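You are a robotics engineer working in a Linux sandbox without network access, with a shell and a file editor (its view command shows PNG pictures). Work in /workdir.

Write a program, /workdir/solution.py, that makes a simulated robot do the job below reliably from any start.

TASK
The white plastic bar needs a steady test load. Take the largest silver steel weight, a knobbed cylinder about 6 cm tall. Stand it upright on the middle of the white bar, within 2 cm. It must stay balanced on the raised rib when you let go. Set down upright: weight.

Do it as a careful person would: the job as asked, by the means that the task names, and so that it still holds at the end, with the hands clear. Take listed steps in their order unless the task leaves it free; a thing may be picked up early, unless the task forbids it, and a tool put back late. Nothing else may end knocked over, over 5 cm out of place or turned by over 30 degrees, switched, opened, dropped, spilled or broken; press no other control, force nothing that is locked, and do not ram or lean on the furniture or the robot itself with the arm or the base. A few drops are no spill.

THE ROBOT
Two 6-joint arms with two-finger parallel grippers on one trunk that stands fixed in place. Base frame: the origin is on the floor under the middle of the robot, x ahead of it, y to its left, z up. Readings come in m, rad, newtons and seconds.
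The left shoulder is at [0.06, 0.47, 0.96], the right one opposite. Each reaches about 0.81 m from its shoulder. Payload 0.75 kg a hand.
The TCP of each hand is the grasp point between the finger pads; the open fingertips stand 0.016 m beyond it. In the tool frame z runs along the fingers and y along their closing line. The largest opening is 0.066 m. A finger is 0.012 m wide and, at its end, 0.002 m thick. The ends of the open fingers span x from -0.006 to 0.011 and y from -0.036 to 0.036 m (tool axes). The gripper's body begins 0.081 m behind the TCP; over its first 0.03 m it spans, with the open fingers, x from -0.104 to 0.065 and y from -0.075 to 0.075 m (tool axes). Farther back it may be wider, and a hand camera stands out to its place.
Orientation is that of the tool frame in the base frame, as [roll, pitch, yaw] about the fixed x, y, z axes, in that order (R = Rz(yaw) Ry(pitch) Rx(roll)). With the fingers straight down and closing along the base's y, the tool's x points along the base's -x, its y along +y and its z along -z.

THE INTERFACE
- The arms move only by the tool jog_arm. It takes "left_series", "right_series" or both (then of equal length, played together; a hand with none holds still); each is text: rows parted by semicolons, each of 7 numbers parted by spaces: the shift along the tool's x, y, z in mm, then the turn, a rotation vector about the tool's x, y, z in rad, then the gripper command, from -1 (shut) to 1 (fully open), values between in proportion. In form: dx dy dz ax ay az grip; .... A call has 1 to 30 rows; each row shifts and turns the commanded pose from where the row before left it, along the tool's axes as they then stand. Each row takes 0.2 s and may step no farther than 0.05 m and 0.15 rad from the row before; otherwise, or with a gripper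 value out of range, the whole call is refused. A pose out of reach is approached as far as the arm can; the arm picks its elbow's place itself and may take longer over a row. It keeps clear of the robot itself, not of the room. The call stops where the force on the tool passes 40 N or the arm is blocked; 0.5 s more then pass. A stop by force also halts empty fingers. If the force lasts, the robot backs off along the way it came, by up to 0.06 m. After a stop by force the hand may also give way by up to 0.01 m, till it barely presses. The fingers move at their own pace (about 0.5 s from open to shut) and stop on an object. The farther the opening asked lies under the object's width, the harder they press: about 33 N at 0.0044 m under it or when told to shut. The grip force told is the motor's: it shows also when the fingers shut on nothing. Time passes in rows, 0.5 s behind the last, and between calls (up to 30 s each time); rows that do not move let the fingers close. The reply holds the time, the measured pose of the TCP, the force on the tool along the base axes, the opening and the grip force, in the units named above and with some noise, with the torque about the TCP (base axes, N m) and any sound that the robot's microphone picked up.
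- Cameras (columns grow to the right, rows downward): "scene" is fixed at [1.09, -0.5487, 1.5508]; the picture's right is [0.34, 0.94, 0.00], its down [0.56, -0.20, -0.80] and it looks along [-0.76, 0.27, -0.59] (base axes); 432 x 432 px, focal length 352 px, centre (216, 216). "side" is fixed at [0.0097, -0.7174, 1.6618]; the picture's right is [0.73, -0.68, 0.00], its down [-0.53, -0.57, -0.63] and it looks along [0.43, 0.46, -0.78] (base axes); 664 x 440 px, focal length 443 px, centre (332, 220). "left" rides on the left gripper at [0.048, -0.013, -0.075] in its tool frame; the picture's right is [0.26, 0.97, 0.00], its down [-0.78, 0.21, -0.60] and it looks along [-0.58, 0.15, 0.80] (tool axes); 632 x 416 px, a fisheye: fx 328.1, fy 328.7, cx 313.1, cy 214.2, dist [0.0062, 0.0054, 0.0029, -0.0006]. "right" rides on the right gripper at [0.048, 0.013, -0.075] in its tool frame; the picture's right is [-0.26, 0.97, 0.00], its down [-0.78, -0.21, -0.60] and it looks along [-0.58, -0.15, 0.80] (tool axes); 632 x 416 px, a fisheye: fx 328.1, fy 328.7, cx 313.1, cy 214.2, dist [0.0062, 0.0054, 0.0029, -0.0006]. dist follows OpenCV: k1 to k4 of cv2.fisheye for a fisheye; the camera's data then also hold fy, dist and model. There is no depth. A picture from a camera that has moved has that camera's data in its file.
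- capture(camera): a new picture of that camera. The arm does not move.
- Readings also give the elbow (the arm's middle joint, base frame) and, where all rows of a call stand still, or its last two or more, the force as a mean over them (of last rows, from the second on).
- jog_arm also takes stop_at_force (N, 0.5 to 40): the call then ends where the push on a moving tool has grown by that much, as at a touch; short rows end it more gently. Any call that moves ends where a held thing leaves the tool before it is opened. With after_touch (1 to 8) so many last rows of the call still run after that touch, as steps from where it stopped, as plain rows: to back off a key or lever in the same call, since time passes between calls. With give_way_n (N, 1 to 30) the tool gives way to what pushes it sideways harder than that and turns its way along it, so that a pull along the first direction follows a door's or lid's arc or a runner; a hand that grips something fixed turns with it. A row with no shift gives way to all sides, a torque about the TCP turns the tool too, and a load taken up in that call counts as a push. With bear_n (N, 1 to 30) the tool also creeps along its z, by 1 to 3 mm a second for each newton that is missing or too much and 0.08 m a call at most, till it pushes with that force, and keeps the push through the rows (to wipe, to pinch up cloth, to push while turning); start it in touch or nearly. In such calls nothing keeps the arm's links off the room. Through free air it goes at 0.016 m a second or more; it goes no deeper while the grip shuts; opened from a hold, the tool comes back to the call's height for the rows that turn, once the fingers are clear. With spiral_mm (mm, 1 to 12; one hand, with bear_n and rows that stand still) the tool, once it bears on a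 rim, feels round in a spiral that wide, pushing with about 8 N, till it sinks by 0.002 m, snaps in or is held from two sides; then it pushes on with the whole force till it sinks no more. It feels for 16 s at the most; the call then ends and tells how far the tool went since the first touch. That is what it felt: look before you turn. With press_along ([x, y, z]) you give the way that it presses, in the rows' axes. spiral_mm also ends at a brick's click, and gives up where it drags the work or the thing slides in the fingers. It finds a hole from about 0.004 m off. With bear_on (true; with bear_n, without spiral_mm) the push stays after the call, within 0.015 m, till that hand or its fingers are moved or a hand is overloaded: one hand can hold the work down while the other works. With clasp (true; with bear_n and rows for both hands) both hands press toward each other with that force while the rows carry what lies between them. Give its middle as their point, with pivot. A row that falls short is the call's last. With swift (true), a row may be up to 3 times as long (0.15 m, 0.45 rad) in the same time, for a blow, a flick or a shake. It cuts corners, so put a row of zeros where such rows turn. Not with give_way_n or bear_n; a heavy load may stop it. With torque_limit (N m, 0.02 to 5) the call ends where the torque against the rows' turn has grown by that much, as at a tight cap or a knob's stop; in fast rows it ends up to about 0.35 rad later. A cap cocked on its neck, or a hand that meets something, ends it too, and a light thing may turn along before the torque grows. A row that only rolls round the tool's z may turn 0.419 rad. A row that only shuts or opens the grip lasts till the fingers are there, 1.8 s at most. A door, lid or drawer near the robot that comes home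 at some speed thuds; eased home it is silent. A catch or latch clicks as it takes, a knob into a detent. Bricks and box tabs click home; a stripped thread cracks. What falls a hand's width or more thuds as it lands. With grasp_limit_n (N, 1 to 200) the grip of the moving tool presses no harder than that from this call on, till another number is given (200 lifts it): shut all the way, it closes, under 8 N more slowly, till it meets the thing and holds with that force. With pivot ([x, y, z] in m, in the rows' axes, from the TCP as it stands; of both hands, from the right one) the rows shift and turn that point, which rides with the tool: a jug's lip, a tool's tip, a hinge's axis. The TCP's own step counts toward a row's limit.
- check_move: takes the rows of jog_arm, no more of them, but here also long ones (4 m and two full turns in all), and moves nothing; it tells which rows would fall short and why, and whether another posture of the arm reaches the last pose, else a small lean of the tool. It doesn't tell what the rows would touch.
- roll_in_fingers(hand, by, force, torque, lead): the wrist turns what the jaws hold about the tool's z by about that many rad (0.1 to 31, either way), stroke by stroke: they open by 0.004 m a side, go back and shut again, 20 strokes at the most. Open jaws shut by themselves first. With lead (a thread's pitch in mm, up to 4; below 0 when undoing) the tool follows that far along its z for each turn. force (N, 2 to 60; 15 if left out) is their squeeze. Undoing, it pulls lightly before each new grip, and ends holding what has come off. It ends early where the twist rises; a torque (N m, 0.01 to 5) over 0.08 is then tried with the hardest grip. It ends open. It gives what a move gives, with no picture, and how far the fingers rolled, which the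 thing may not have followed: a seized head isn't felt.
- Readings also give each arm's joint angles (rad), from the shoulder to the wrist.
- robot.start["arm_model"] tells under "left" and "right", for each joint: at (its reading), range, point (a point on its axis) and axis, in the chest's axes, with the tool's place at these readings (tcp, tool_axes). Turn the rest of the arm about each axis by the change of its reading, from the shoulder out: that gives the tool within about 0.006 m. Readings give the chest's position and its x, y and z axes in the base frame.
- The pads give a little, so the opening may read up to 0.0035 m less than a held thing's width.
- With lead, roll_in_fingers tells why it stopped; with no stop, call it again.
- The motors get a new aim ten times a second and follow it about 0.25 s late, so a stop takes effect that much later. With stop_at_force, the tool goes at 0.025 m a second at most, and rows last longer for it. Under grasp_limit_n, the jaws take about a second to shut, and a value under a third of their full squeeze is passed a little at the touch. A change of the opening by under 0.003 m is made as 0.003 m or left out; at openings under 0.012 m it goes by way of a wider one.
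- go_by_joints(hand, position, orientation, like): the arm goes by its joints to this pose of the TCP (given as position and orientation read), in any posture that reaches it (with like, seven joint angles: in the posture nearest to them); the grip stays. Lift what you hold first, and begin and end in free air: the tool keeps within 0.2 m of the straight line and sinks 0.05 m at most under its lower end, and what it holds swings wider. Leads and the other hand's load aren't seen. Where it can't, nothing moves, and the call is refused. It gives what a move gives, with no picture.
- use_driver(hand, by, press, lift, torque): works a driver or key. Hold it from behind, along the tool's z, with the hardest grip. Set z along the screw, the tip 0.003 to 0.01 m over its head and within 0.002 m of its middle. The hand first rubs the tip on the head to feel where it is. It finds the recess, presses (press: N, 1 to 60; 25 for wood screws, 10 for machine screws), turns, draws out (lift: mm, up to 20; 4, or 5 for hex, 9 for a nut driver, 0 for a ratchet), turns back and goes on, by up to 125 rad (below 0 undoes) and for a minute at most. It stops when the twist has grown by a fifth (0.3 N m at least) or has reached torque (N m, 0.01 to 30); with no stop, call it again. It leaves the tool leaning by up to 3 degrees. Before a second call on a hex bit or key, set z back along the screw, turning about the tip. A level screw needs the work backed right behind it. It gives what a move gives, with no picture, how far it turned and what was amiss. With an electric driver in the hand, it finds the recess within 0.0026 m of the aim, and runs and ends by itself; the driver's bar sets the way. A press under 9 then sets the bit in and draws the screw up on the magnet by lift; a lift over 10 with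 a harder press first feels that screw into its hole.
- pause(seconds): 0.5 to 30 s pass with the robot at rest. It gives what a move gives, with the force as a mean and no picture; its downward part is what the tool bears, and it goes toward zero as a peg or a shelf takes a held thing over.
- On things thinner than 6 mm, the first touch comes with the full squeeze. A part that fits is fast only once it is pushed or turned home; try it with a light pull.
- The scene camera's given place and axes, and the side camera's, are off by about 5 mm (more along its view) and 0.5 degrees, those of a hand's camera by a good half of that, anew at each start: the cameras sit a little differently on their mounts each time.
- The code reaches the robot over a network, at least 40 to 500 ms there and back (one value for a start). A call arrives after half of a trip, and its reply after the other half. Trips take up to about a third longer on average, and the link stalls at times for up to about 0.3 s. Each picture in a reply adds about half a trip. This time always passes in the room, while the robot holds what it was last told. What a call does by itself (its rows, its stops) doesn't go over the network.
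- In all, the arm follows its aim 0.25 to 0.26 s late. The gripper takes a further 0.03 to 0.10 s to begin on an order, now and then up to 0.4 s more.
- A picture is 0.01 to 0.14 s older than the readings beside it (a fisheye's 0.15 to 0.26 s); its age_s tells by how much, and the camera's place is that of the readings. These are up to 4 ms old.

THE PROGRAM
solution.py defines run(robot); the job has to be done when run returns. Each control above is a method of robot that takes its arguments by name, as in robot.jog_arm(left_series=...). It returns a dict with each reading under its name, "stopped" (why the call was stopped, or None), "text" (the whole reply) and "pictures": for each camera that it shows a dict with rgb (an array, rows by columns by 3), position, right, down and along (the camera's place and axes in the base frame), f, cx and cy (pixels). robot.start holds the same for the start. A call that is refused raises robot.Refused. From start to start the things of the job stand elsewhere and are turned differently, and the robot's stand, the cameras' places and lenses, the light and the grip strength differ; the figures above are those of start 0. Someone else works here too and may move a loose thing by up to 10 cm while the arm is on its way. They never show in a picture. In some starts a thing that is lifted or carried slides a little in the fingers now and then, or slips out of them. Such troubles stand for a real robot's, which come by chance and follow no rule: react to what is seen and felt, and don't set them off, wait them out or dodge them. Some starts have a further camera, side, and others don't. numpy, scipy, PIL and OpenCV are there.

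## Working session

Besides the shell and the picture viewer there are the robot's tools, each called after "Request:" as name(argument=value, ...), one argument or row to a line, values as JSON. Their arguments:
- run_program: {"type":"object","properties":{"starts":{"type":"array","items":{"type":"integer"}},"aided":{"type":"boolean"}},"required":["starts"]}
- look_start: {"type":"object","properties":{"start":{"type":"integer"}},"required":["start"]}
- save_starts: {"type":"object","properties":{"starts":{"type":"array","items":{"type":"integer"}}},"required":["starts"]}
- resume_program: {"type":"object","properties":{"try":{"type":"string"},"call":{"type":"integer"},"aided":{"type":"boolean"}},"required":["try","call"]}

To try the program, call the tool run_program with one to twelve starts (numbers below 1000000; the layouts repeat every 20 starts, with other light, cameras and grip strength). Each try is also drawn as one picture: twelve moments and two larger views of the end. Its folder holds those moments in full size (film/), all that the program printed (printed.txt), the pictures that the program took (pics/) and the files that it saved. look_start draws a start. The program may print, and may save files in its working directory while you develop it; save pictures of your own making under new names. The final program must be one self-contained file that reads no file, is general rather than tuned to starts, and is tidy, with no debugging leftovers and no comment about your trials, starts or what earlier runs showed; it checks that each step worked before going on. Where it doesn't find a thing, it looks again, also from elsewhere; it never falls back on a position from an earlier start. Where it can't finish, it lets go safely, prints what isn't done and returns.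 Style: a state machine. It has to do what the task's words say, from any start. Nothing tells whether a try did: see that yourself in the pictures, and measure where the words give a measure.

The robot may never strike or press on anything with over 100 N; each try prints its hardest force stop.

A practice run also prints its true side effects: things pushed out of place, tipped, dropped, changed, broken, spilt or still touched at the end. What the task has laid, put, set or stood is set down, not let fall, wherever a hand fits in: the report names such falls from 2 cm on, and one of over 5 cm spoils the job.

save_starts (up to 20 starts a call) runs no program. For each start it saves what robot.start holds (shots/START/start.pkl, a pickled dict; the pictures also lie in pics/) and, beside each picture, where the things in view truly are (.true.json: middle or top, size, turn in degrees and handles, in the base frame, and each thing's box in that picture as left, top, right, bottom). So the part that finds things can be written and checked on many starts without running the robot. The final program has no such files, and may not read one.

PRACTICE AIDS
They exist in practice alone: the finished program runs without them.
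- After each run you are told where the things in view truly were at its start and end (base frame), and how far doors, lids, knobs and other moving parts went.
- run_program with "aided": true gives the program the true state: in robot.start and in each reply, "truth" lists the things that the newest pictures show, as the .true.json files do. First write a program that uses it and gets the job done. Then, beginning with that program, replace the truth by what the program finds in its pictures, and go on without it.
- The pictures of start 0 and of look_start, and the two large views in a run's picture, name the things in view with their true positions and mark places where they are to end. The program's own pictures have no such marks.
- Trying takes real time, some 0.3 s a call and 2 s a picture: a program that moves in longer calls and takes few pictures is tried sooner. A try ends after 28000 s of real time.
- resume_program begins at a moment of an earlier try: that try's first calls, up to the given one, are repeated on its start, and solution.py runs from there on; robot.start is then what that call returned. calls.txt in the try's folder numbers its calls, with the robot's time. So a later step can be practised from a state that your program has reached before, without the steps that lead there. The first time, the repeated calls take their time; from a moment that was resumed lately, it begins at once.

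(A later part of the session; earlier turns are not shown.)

```bash
cd /workdir && cat job.py
```

```text
def follow(view, model, guess, reach, others=()):
    """The pose of a thing that is within reach of the guess, or None if it is not there."""
    lean = 0.02 + 2 * reach
    match = track(view, model, guess, reach, lean, others)
    strayed = match.pose.p - guess.p
    near = np.linalg.norm(strayed) < 0.006 + 1.5 * reach and abs(strayed[2]) < 0.006 + 0.7 * reach
    near = near and angle_between(match.pose.axis, guess.axis) < 0.05 + 1.5 * lean
    return match.pose if near and match.seen > 0.12 and match.score > min(0.34 + 4 * reach, 0.46) else None


def fallen(pose):
    return pose.axis[2] < 0.5


def settling(pose):
    """The rotation that sets a thing's axis upright, or level if the thing has fallen."""
    return swing(pose.axis, level(pose.axis) if fallen(pose) else UP)


def agreed(matches, last_seen):
    """The pose that several pictures bear out best together, or None. Far from the last one it takes more proof."""
    best, support = None, 0.12
    for match in matches:
        near = [m for m in matches
                if apart(m.pose.p, match.pose.p) < 0.03 and angle_between(m.pose.axis, match.pose.axis) < 0.5]
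        votes = np.array([max(m.score - 0.36, 1e-3) for m in near])
        if last_seen is not None and apart(match.pose.p, last_seen.p) > 0.16:
            votes *= 0.4
        if votes.sum() > support:
            best = Pose(np.average([m.pose.p for m in near], 0, votes), best_of(near).pose.R)
            support = votes.sum()
    return None if best is None else best.turned(settling(best), best.p)


def is_bare(views, spot, radius):
    """Whether some picture shows nothing but bench around the spot. Each view comes with the bench's grey."""
    disc = np.vstack([ring(r, 0.0, 16)[0] for r in np.linspace(0.15, 1.0, 6)])
    for view, bench in views:
        pixels = view.project(spot + disc * (radius + 0.025 * view.on_hand))
        greys = view.sample(view.grey, pixels)
        if view.sees(pixels).all() and np.ptp(greys) < 0.35 * bench and abs(greys.mean() - bench) < 0.25 * bench:
            return True
    return False


# ---------------------------------------------------------------- the arms

class Hindered(Exception):
    """A move ended early."""


class Arm:
    """One arm. Its joints are soft, so each move adds what is still missing to the commanded pose."""

    OPEN = 0.066
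    BENDS = np.radians([10, 110])   # of the wrist; a straight one can't follow a path
    MOST_TWIST = 2.8                # of the two joints on either side of that bend

    def __init__(self, robot, side):
        self.robot, self.side = robot, side
        model = robot.start["arm_model"][side]
        chest = Pose(robot.start["chest position"], np.transpose(robot.start["chest axes"]))
        chain = chest.out(np.array([model["point"][1], model["point"][3], model["point"][5], model["tcp"]]))
        self.shoulder = chain[0]
        self.upper_arm, self.forearm, self.hand = np.linalg.norm(np.diff(chain, axis=0), axis=1)
        self.trim = np.eye(3)       # turns the orientation that is read into the one that the camera shows
        self.lead = np.eye(3)       # turns the wanted orientation into the one to command
        self.note(robot.start)
        self.aim, self.grip, self.home = self.reading, self.opening, self.joints

    def note(self, reply):
        orientation = Rotation.from_euler("xyz", reply[self.side + "_orientation"]).as_matrix()
        self.reading = Pose(reply[self.side + "_position"], orientation)
        self.opening = reply[self.side + "_grip_width"]
        self.joints = list(reply[self.side + "_joint angles"])
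        self.upthrust = reply[self.side + "_contact_force"][2]

    @property
    def pose(self):
        return Pose(self.reading.p, self.trim @ self.reading.R)

    @property
    def holds(self):
        return self.grip == 0 and self.opening > 0.012

    def bearing(self, point):
        return np.arctan2(*(point - self.shoulder)[1::-1])

    def place(self, bearing, reach, z):
        return np.r_[self.shoulder[:2] + reach * np.array([np.cos(bearing), np.sin(bearing)]), z]

    def sweep(self, start, end):
        """The rotation vector of the turn round the shoulder from one point to another."""
        return wrapped(self.bearing(end) - self.bearing(start)) * UP

    def tool_at(self, point, pitch, swerve=0.0):
        """The fingers point away from the shoulder, pitch off straight down and swerve to the left."""
        heading = turn((self.bearing(point) + swerve) * UP)
        return Pose(point, heading @ turn([0.0, np.pi - pitch, 0.0]))

    def stretch(self, tool):
        """How far the wrist is from the shoulder at this pose."""
        return float(np.linalg.norm(tool.p - self.hand * tool.axis - self.shoulder))

    def wrist_allows(self, tool):
        line, stretch = unit(tool.p - self.hand * tool.axis - self.shoulder), self.stretch(tool)
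        cosine = (stretch ** 2 + self.forearm ** 2 - self.upper_arm ** 2) / (2 * stretch * self.forearm)
        left = unit(np.cross(UP, line))
        forearm = turn(left * np.arccos(min(cosine, 1.0))) @ line
        wrist = np.array([np.cross(left, forearm), left, forearm]) @ tool.R
        twists = np.arctan2([wrist[1, 2], wrist[2, 1]], [wrist[0, 2], -wrist[2, 0]])
        return self.BENDS[0] < angle_between(forearm, tool.axis) < self.BENDS[1] and max(abs(twists)) < self.MOST_TWIST

    def path(self, start, end, step, twist):
        """Poses from start to end that sweep round the shoulder."""
        sweep = self.sweep(start.p, end.p)
        unswept = end.turned(turn(-sweep), self.shoulder)
        way, rest = unswept.p - start.p, rotvec_of(start.R.T @ unswept.R)
        length = np.linalg.norm(way) + np.linalg.norm(sweep) * apart(end.p, self.shoulder)
        count = int(max(length / step, (np.linalg.norm(rest) + np.linalg.norm(sweep)) / twist)) + 1
        return [Pose(start.p + t * way, start.R @ turn(t * rest)).turned(turn(t * sweep), self.shoulder)
                for t in np.arange(1, count + 1) / count]

    def accept(self, reply):
        self.note(reply)
        if reply["stopped"] or "out of reach" in reply["text"]:
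            self.aim = self.reading
            raise Hindered(reply["stopped"] or "a pose is out of reach")

    def play(self, poses):
        for first in range(0, len(poses), 30):
            part, rows = poses[first:first + 30], []
            for before, pose in zip([self.aim] + part, part):
                change = before.inverse() @ pose
                row = [*(1000 * change.p), *rotvec_of(change.R), np.clip(2 * self.grip / self.OPEN - 1, -1, 1)]
                rows.append(" ".join(f"{number:.5f}" for number in row))
            reply = self.robot.jog_arm(**{self.side + "_series": ";".join(rows)})
            self.aim = part[-1]
            self.accept(reply)

    def move(self, goal, speed=0.08):
        target = Pose(self.aim.p + goal.p - self.reading.p, goal.R @ self.lead)
        if self.holds:
            speed = min(speed, 0.03 if max(self.stretch(goal), self.stretch(self.pose)) > 0.49 else 0.06)
        self.play(self.path(self.aim, target, 0.2 * speed, 0.08) + [target])

    def travel(self, goal):
        """A long move through free air. A wrist that has flipped or wound up is unwound on the way."""
        twist, bend, roll = self.joints[-3:]
        if bend > 0 and max(abs(twist), abs(roll)) < self.MOST_TWIST:
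            self.move(goal, 0.18)
        else:
            orientation = Rotation.from_matrix(goal.R).as_euler("xyz").tolist()
            reply = self.robot.go_by_joints(hand=self.side, position=goal.p.tolist(), orientation=orientation,
                                            like=self.home)
            self.aim = goal
            self.accept(reply)

    def shift(self, by, speed=0.08):
        self.move(Pose(self.reading.p + by, self.aim.R @ self.lead.T), speed)

    def rise_to(self, height):
        for _ in range(5):
            if self.reading.p[2] < height - 0.004:
                self.shift((height - self.reading.p[2] + 0.004) * UP)

    def rise_by(self, height):
        self.rise_to(self.reading.p[2] + height)

        self.grip = opening
        self.play([self.aim] * 4)

    def correct(self, rotation):
        """From the next move on the hand is turned by this much more."""
        self.lead = self.pose.R.T @ rotation @ self.pose.R @ self.lead

    def look(self):
        view = View(self.robot.capture(camera=self.side)["pictures"][self.side])
        view.camera = view.camera.turned(self.trim, self.reading.p)
        view.mask_fingers(self.pose, self.opening)
        return view

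    def level_by(self, thing):
        """Trims the hand's orientation so that this thing rests on a level bench; gives the change of frame."""
        change = settling(thing)
        self.trim = change @ self.trim
        return Pose(np.zeros(3)).turned(change, self.reading.p)


# ---------------------------------------------------------------- planning

GRASP_HEIGHTS = (0.035, 0.043)  # of the fingers over the weight's underside; the higher one clears the bar's plate
CARRY_GAP = 0.016           # of the weight's underside over the bench or the rib
TURNING_HEIGHT = 0.085      # of the fingers over the bench while they turn a fallen weight
TRAVEL_Z = BENCH_Z + 0.20
BAR_ZONE = 0.11             # nearer to the bar's middle, a weight has to clear the rib
EASY_STRETCH = 0.54         # nearer to a straight elbow, the joints' friction reads as a collision
LIFT_MARGIN = 0.03          # it does so sooner where the arm lifts the load and draws it in
HEELS = np.array([[0.065, 0.0, -0.09], [-0.104, 0.0, -0.09]])    # of the gripper's body, in the tool frame
GRIPPER = np.vstack([HEELS] + [[x, side * y, z] for side in (-1, 1) for x, y, z in (
    (0.011, 0.022, 0.016), (0.011, 0.036, 0.016), (-0.006, 0.036, 0.016), (0.015, 0.036, -0.01), (0.015, 0.05, -0.015),
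    (-0.015, 0.05, -0.015), (0.02, 0.068, -0.05), (-0.025, 0.068, -0.05), (0.03, 0.075, -0.085))])
STATIONS = ((0.14, 0.07, 0.02), (0.055, 0.055, 0.006), (0.03, 0.03, 0.006),
            (0.014, 0.012, 0.005), (0.0, 0.0, 0.003))   # back from and above the grasp, and how exactly


def station(grasp, back, up):
    """A pose on the way in to a grasp."""
    return grasp.shifted(up * UP - back * level(grasp.axis))


def clears_bench(tool, bar):
    return tool.out(HEELS)[:, 2].min() > bar.p[2] + 0.015


def strain_of(arm, grasp, onward, bar):
    """How hard it is to take the weight and go through the onward poses; infinite if the arm can't.

    It is the arm's largest stretch, with a surcharge where the open gripper comes near to the bar.
    """
    way_in = [station(grasp, back, up) for back, up, _ in STATIONS]
    stretch = max(map(arm.stretch, way_in + onward))
    if stretch > arm.upper_arm + arm.forearm - 0.02 or not all(map(arm.wrist_allows, way_in + onward)):
        return np.inf
    room = Bar.distance(bar, np.vstack([tool.out(GRIPPER) for tool in way_in]))
    surcharge = 0.08 * max(1 - room / 0.015, 0) ** 2
    return max(stretch, arm.stretch(grasp) + LIFT_MARGIN) + surcharge if clears_bench(grasp, bar) else np.inf


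class Stance:
    """An arm and the way its hand is turned while it handles the upright weight."""

    def __init__(self, arm, pitch=0.0, swerve=0.0, height=0.035):
        self.arm, self.pitch, self.swerve, self.height = arm, pitch, swerve, height

    def tool(self, base):
        """The pose that grips a weight standing at base."""
        return self.arm.tool_at(base + self.height * UP, self.pitch, self.swerve)

    def grasp(self, weight):
        return self.tool(weight.p)

    def strain(self, start, end, bar):
        carry_z = bar.p[2] + Bar.HEIGHT + CARRY_GAP
        onward = [self.tool(np.r_[(start + t * (end - start))[:2], carry_z]) for t in np.linspace(0, 1, 6)]
        last = self.tool(end)
        onward += [station(last, back, up) for back, up, _ in STATIONS]
        return strain_of(self.arm, self.tool(start), onward, bar)


def best_stance(arms, start, end, bar):
    """The easiest way to take the weight from start to end, and its strain."""
    cramped = apart(start, bar.p) < BAR_ZONE + 0.005
    swerves = np.radians([0, -12, 12, -20, 20] + [-35, 35] * cramped)
    choices = itertools.product(arms, np.radians(range(30, 51, 5)), swerves, GRASP_HEIGHTS[:1 + cramped])
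    strains = {stance: stance.strain(start, end, bar) for stance in itertools.starmap(Stance, choices)}
    best = min(strains, key=lambda s: max(strains[s], 0.49) + 0.03 * (s.pitch + abs(s.swerve)) + s.height)
    return best, strains[best]


def best_relay(arms, start, bar, views):
    """The easiest way to a bare spot from which the bar is reached well: its stance, strain and spot."""
    relays = [(np.inf, None, np.inf, None)]
    for spot in bar.p + np.vstack([ring(radius, 0.0, 36)[0] for radius in (0.12, 0.15)]):
        if apart(spot, start) < apart(bar.p, start) and is_bare(views, spot, 0.05):
            stance, there = best_stance(arms, start, spot, bar)
            strain = max(there, best_stance(arms, spot, bar.out(Bar.HEIGHT * UP), bar)[1])
            relays.append((max(strain, 0.5) + 0.1 * (apart(spot, start) + apart(spot, bar.p)), stance, strain, spot))
    return min(relays, key=lambda relay: relay[0])[1:]


class Righting:
    """A way to take the fallen weight to a spot near the shoulder.

    A hand that leans well over the knob stands it up there. Any other lays it down crosswise, so that the
    next grasp can lean that way.
    """

    def __init__(self, arm, lean, roll, flip, spot=None, yaw=0.0):
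        self.arm, self.lean, self.roll, self.flip, self.spot, self.yaw = arm, lean, roll, flip, spot, yaw
        self.stands_up = lean > 0.6

    def grasp(self, weight):
        across = unit(np.cross(UP, weight.axis))
        down = np.c_[np.cross(UP, across) * self.flip, across * self.flip, -UP]
        leaning = turn(self.roll * weight.axis) @ turn(self.lean * across) @ down
        return Pose(weight.out(Weight.MIDDLE) + 0.004 * UP, leaning)

    def turning(self, weight):
        """The rotation that the weight is to make on its way to the spot."""
        rising = swing(weight.axis, UP) if self.stands_up else settling(weight)
        return turn(self.arm.sweep(weight.p, self.spot) + self.yaw * UP) @ rising

    def tools(self, weight):
        """The poses in which the weight is taken and, if the spot is chosen, in which it is left."""
        grasp = self.grasp(weight)
        if self.spot is None:
            return [grasp]
        height = Weight.MIDDLE[2] if self.stands_up else Weight.RADIUS + 0.004
        return [grasp, Pose(self.spot + height * UP, self.turning(weight) @ grasp.R)]

    def strain(self, weight, bar):
        grasp, *onward = self.tools(weight)
        if onward:
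            lengthwise = abs(self.turning(weight) @ weight.axis @ unit(level(self.spot - self.arm.shoulder)))
            if lengthwise > 0.5 or not clears_bench(onward[0], bar):
< truncated lines 311-406 >
...              state = State.RECOVER
        self.finish(state is State.DONE)

    def finish(self, done):
        """Leaves nothing in the fingers and the hand clear, and says how things stand."""
        for step in (self.put_back, self.set_aside, self.set_aside):
            with contextlib.suppress(Hindered, self.robot.Refused):
                if self.arm.holds:
                    step()
        with contextlib.suppress(Hindered, self.robot.Refused):
            if not self.arm.holds:
                self.park(self.arm)
        print("The weight stands on the middle of the rib." if done else "Not done: the weight is not on the rib.")

    # -------- seeing

    def fixed_views(self):
        return [View(self.robot.capture(camera=name)["pictures"][name]) for name in self.fixed_cameras]

    def all_views(self):
        return self.fixed_views() + [arm.look() for arm in self.arms]

    def bench_views(self):
        return [(view, bench_grey(view)) for view in self.all_views()]

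    def see_resting_weight(self, doubt):
        """Looks at the weight on the bench with the hand's camera."""
        weight = follow(self.arm.look(), Weight, self.weight, doubt)
        if weight is not None:
            self.weight = self.arm.level_by(weight) @ weight
        return weight is not None

    def see_held_weight(self, view):
        """Finds how the weight sits in the fingers, where it may have slid or swung. True if it sits firmly."""
        if not self.grips_body:
            return False
        guess = self.arm.pose @ self.held
        match = track(view, Weight, guess, 0.004, 0.03)
        for slid, lean in ((0.0, 0.1), (0.012, 0.1), (0.006, 0.25)):
            if match.score < 0.5:
                match = best_of([match, track(view, Weight, guess.shifted(-slid * UP), 0.012, lean)])
        if match.score < (0.38 if np.linalg.norm(match.pose.p - guess.p) < 0.003 else 0.45):
            return False
        self.weight, self.held = match.pose, self.arm.pose.inverse() @ match.pose
        return self.weight.into(self.arm.pose.p)[2] < 0.051

    def see_bar(self, view):
        bar = follow(view, Bar, self.bar, self.bar_doubt, [(Weight, self.weight)])
        if bar is not None:
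            change = self.arm.level_by(bar)
            self.bar, self.weight, self.bar_doubt = change @ bar, change @ self.weight, 0.005
        return bar is not None

    def stands_on_rib(self, doubt):
        view = self.arm.look()
        weight = follow(view, Weight, self.weight, doubt)
        if weight is None:
            return False
        self.weight, self.bar_doubt = weight, doubt
        if not self.see_bar(view):
            return False
        along, across, height = self.bar.into(self.weight.p)
        return (abs(along) < 0.018 and abs(across) < 0.005 and abs(height - Bar.HEIGHT) < 0.004
                and angle_between(self.weight.axis, UP) < 0.06)

    # -------- moving

    @staticmethod
    def park(arm, bearing=0.0):
        """Takes the empty hand up and in, with the fingers straight down."""
        goal = arm.tool_at(arm.place(bearing, 0.30, TRAVEL_Z + 0.08), 0.0)
        if np.linalg.norm(arm.reading.p - goal.p) > 0.04 or angle_between(arm.pose.axis, goal.axis) > 0.2:
            with contextlib.suppress(Hindered):
                arm.rise_to(TRAVEL_Z - 0.02)
            arm.lead = arm.trim = np.eye(3)
            arm.travel(goal)

    def lift_to(self, clearance):
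        self.arm.rise_by(clearance - self.clearance)
        self.weight = self.arm.pose @ self.held

    def carry_to(self, base, speed=0.07):
        """Moves the hand so that the held weight's underside comes to base."""
        offset = turn(self.arm.sweep(self.weight.p, base)) @ (self.arm.pose.p - self.weight.p)
        self.arm.move(Pose(base + offset, self.stance.tool(base).R), speed)
        self.weight = self.arm.pose @ self.held

    def back_off(self):
        self.arm.rise_by(0.02)
        self.arm.shift(0.03 * UP - 0.08 * level(self.arm.pose.axis), 0.05)

    # -------- the states

    def survey(self):
        """Looks from where the hands are, then from one lookout after another."""
        for lookout in (None, 0.0, 0.7, 1.2, -0.5):
            if lookout is not None:
                for arm in self.arms:
                    self.park(arm, -np.sign(arm.shoulder[1]) * lookout)
            views = self.all_views()
            bar = agreed([match for view in views for match in seek_bar(view)], self.bar)
            if bar is None:
                continue
            matches = [match for view in views for match in seek_weight(view)]
            if self.weight is not None and best_of(matches).score < 0.55:
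                matches += [match for view in views for match in seek_fallen_weight(view, self.weight.p)]
            weight = agreed([m for m in matches if Bar.distance(bar, m.pose.out(Weight.MIDDLE)) > 0.01], self.weight)
            if weight is not None:
                self.weight, self.bar = weight, bar
                return State.PLAN
        print("The weight or the bar is not to be found.")
        return State.GIVE_UP

    def plan(self):
        """One arm does it all if it can; else it takes the weight to where the other arm reaches well."""
        self.stopover = None
        if fallen(self.weight):
            stance, strain = best_righting(self.arms, self.weight, self.bar, self.bench_views())
        else:
            stance, strain = best_stance(self.arms, self.weight.p, self.seat, self.bar)
            if strain > EASY_STRETCH:
                relay = best_relay(self.arms, self.weight.p, self.bar, self.bench_views())
                if relay[1] < strain:
                    stance, strain, self.stopover = relay
        if strain == np.inf:
            print("The weight or the bar seems to be out of reach.")
            for arm in self.arms:
                self.park(arm)
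            return State.SURVEY
        self.stance = stance
        for arm in self.arms:
            if arm is not self.arm:
                self.park(arm)
        if angle_between(self.arm.pose.axis, -UP) > 0.2:
            self.park(self.arm, self.arm.bearing(self.weight.p))
        return State.APPROACH

    def approach(self):
        """Goes in by short steps and looks after each, as the weight may be moved at any time."""
        arm = self.arm
        arm.set_grip(Arm.OPEN)
        first = station(self.stance.grasp(self.weight), *STATIONS[0][:2])
        arm.move(first.shifted((TRAVEL_Z - first.p[2]) * UP), 0.15)
        doubt = 0.03
        for back, up, tolerance in STATIONS:
            for attempt in range(4):
                before = arm.pose.p
                arm.move(station(self.stance.grasp(self.weight), back, up))
                if not self.see_resting_weight(max(doubt, 0.004 + 0.12 * np.linalg.norm(arm.pose.p - before))):
                    return State.RECOVER
                doubt = 0.0
                goal = station(self.stance.grasp(self.weight), back, up)
                if up > 0.05:
                    arm.correct(goal.R @ arm.pose.R.T)
                elif attempt and arm.pose.p[2] > goal.p[2] + 0.004:
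                    raise Hindered("the hand rests on something")
                if np.linalg.norm(goal.p - arm.pose.p) < tolerance:
                    break
        return State.GRASP if np.linalg.norm(goal.p - arm.pose.p) < 0.007 else State.RECOVER

    def grasp(self):
        self.origin, self.setbacks = self.weight, 0
        self.held = self.arm.pose.inverse() @ self.weight
        self.arm.set_grip(0.0)
        if self.see_held_weight(self.arm.look()) and angle_between(self.weight.axis, self.origin.axis) < 0.15:
            return State.TURN_UP if fallen(self.origin) else State.CARRY
        self.arm.set_grip(Arm.OPEN)
        return State.RECOVER

    def carry(self):
        """Takes the weight, no higher than it need be, to the stopover or to where the bar is in view."""
        goal = self.stopover
        if goal is None:
            goal = self.seat - 0.05 * unit(level(self.stance.tool(self.seat).axis))
        for _ in range(10):
            way = level(goal - self.weight.p)
            step = way / (1 + np.linalg.norm(way) // 0.1)
            near_bar = any(apart(self.weight.p + t * step, self.bar.p) < BAR_ZONE for t in (0.0, 0.5, 1.0))
            height = CARRY_GAP + Bar.HEIGHT * near_bar
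            self.lift_to(height)
            if not self.see_held_weight(self.arm.look()):
                return State.RECOVER
            if np.linalg.norm(way) < 0.015:
                return State.ALIGN if self.stopover is None else State.SET_ASIDE
            if self.clearance > height - 0.006:
                self.carry_to(self.weight.p + step + (height - self.clearance) * UP)
        return State.RECOVER

    def align(self):
        """Finds the bar from close by and brings the weight over its middle."""
        self.bar_doubt = 0.03
        for _ in range(6):
            view = self.arm.look()
            if not (self.see_held_weight(view) and self.see_bar(view)):
                return State.RECOVER
            way = self.seat + CARRY_GAP * UP - self.weight.p
            if way[2] > 0.006:
                self.arm.rise_by(way[2])
            elif np.linalg.norm(way[:2]) < 0.012:
                return State.LOWER
            else:
                self.carry_to(self.weight.p + way, 0.05)
                self.bar_doubt += 0.12 * np.linalg.norm(way)
        return State.RECOVER

    def lower(self):
        """Steers the weight's middle over the rib's middle line while it sinks."""
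        arm = self.arm
        for _ in range(40):
            view = arm.look()
            if not (self.see_held_weight(view) and self.see_bar(view)):
                return State.RECOVER
            along, across, _ = self.bar.into(self.weight.out(Weight.MIDDLE))
            gap, tilt = self.weight.p[2] - self.seat[2], angle_between(self.weight.axis, UP)
            if Weight.lowest(self.weight) < self.seat[2] + 0.0006:
                if abs(across) < 0.003 and abs(along) < 0.012 and tilt < 0.09:
                    arm.shift(-0.004 * UP)
                    return State.RELEASE
                arm.rise_by(0.012)
                continue
            if tilt > 0.045 and 0.008 < gap < 0.02:
                arm.correct(swing(self.weight.axis, UP))
            sink = np.clip(0.4 * gap, 0.002, 0.012)
            if abs(across) > 0.001 + 0.3 * gap or abs(along) > 0.005 + 0.3 * gap:
                sink = 0.0
            self.carry_to(self.weight.p - 0.8 * self.bar.R @ [along, across, 0.0] - sink * UP)
        return State.RECOVER

    def release(self):
        """Loosens the grip a little first, so that a weight that starts to tip can be caught again."""
        arm = self.arm
        self.weight = arm.pose @ self.held
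        arm.set_grip(arm.opening + 0.005)
        if not self.stands_on_rib(0.005):
            arm.set_grip(0.0)
            return State.RECOVER
        arm.set_grip(Arm.OPEN)
        self.back_off()
        return State.CHECK

    def check(self):
        self.robot.pause(seconds=2.0)
        for doubt in (0.015, 0.03):
            if self.stands_on_rib(doubt):
                return State.DONE
            self.arm.rise_by(0.02)
        self.park(self.arm, self.arm.bearing(self.weight.p))
        return State.SURVEY

    def turn_up(self):
        """Lifts the fallen weight and turns it on its way to the spot, then mends what the turn lacks."""
        arm, height = self.arm, Weight.lowest(self.origin) + TURNING_HEIGHT
        turned = self.stance.turning(self.origin) @ self.stance.grasp(self.origin).R
        arm.rise_to(height)
        if not self.see_held_weight(arm.look()):
            return State.RECOVER
        arm.move(Pose(np.r_[self.stance.spot[:2], height], turned))
        if not self.see_held_weight(arm.look()):
            return State.RECOVER
        if angle_between(self.weight.axis, UP) < 0.6:
            arm.move(Pose(arm.pose.p, settling(self.weight) @ turned))
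        return State.SET_ASIDE

    def put_back(self):
        """Needs no picture: the hand goes so high that the weight clears the rib even if it hangs by its knob."""
        arm = self.arm
        if apart(arm.pose.p, self.bar.p) < BAR_ZONE:
            arm.rise_to(Weight.lowest(self.origin) + Bar.HEIGHT + CARRY_GAP + Weight.HEIGHT)
            grasp = self.stance.grasp(self.origin)
            arm.move(Pose(np.r_[grasp.p[:2], arm.pose.p[2]], grasp.R))
        return State.SET_ASIDE

    def set_aside(self):
        """Lowers the weight until the hand no longer follows, as the bench bears it, and lets go."""
        arm, lost = self.arm, 0.0
        for _ in range(30):
            self.weight = arm.pose @ self.held
            sink, before, eased = np.clip(0.5 * self.clearance, 0.004, 0.012), arm.pose.p[2], arm.upthrust > -2
            arm.shift(-sink * UP)
            sunk = before - arm.pose.p[2]
            lost = lost + sink - sunk if eased and sunk < 0.4 * sink else 0.0
            if not arm.holds or (lost > 0.007 and (self.clearance < 0.015 or arm.upthrust > 9)):
                break
        else:
            return State.RECOVER
        arm.set_grip(Arm.OPEN)
        self.weight = self.weight.turned(settling(self.weight), self.weight.p)
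        self.weight = self.weight.shifted(-self.clearance * UP)
        self.back_off()
        return State.PLAN if self.see_resting_weight(0.02) else State.RECOVER

    def recover(self):
        """An empty hand gets clear and starts anew. A full one tries again, or else sets the weight down."""
        arm = self.arm
        if self.weight is None:
            return State.SURVEY
        if not arm.holds:
            with contextlib.suppress(Hindered):
                if arm.grip < Arm.OPEN:
                    arm.rise_by(0.02)
                    arm.set_grip(Arm.OPEN)
                if arm.pose.p[2] < TRAVEL_Z - 0.05:
                    self.back_off()
            if apart(self.weight.p, self.seat) < 0.02 and arm.pose.p[2] < TRAVEL_Z:
                self.weight = Pose(self.seat)
                return State.CHECK
            self.park(arm, arm.bearing(self.weight.p))
            return State.SURVEY
        self.setbacks += 1
        if self.setbacks > 3 or not self.grips_body:
            return State.PUT_BACK if self.setbacks < 6 else State.SET_ASIDE
        arm.rise_by(0.012)
        view = arm.look()
        if not self.see_held_weight(view):
            return State.PUT_BACK
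        if fallen(self.origin):
            return State.TURN_UP
        self.bar_doubt = 0.03
        if apart(self.weight.p, self.bar.p) < BAR_ZONE and not self.see_bar(view):
            self.bar = agreed([m for v in self.fixed_views() + [view] for m in seek_bar(v)], self.bar) or self.bar
            if self.arm.stretch(self.stance.tool(self.seat)) > EASY_STRETCH + 0.015:
                return State.PUT_BACK
        return State.CARRY


def run(robot):
    Job(robot).run()
```

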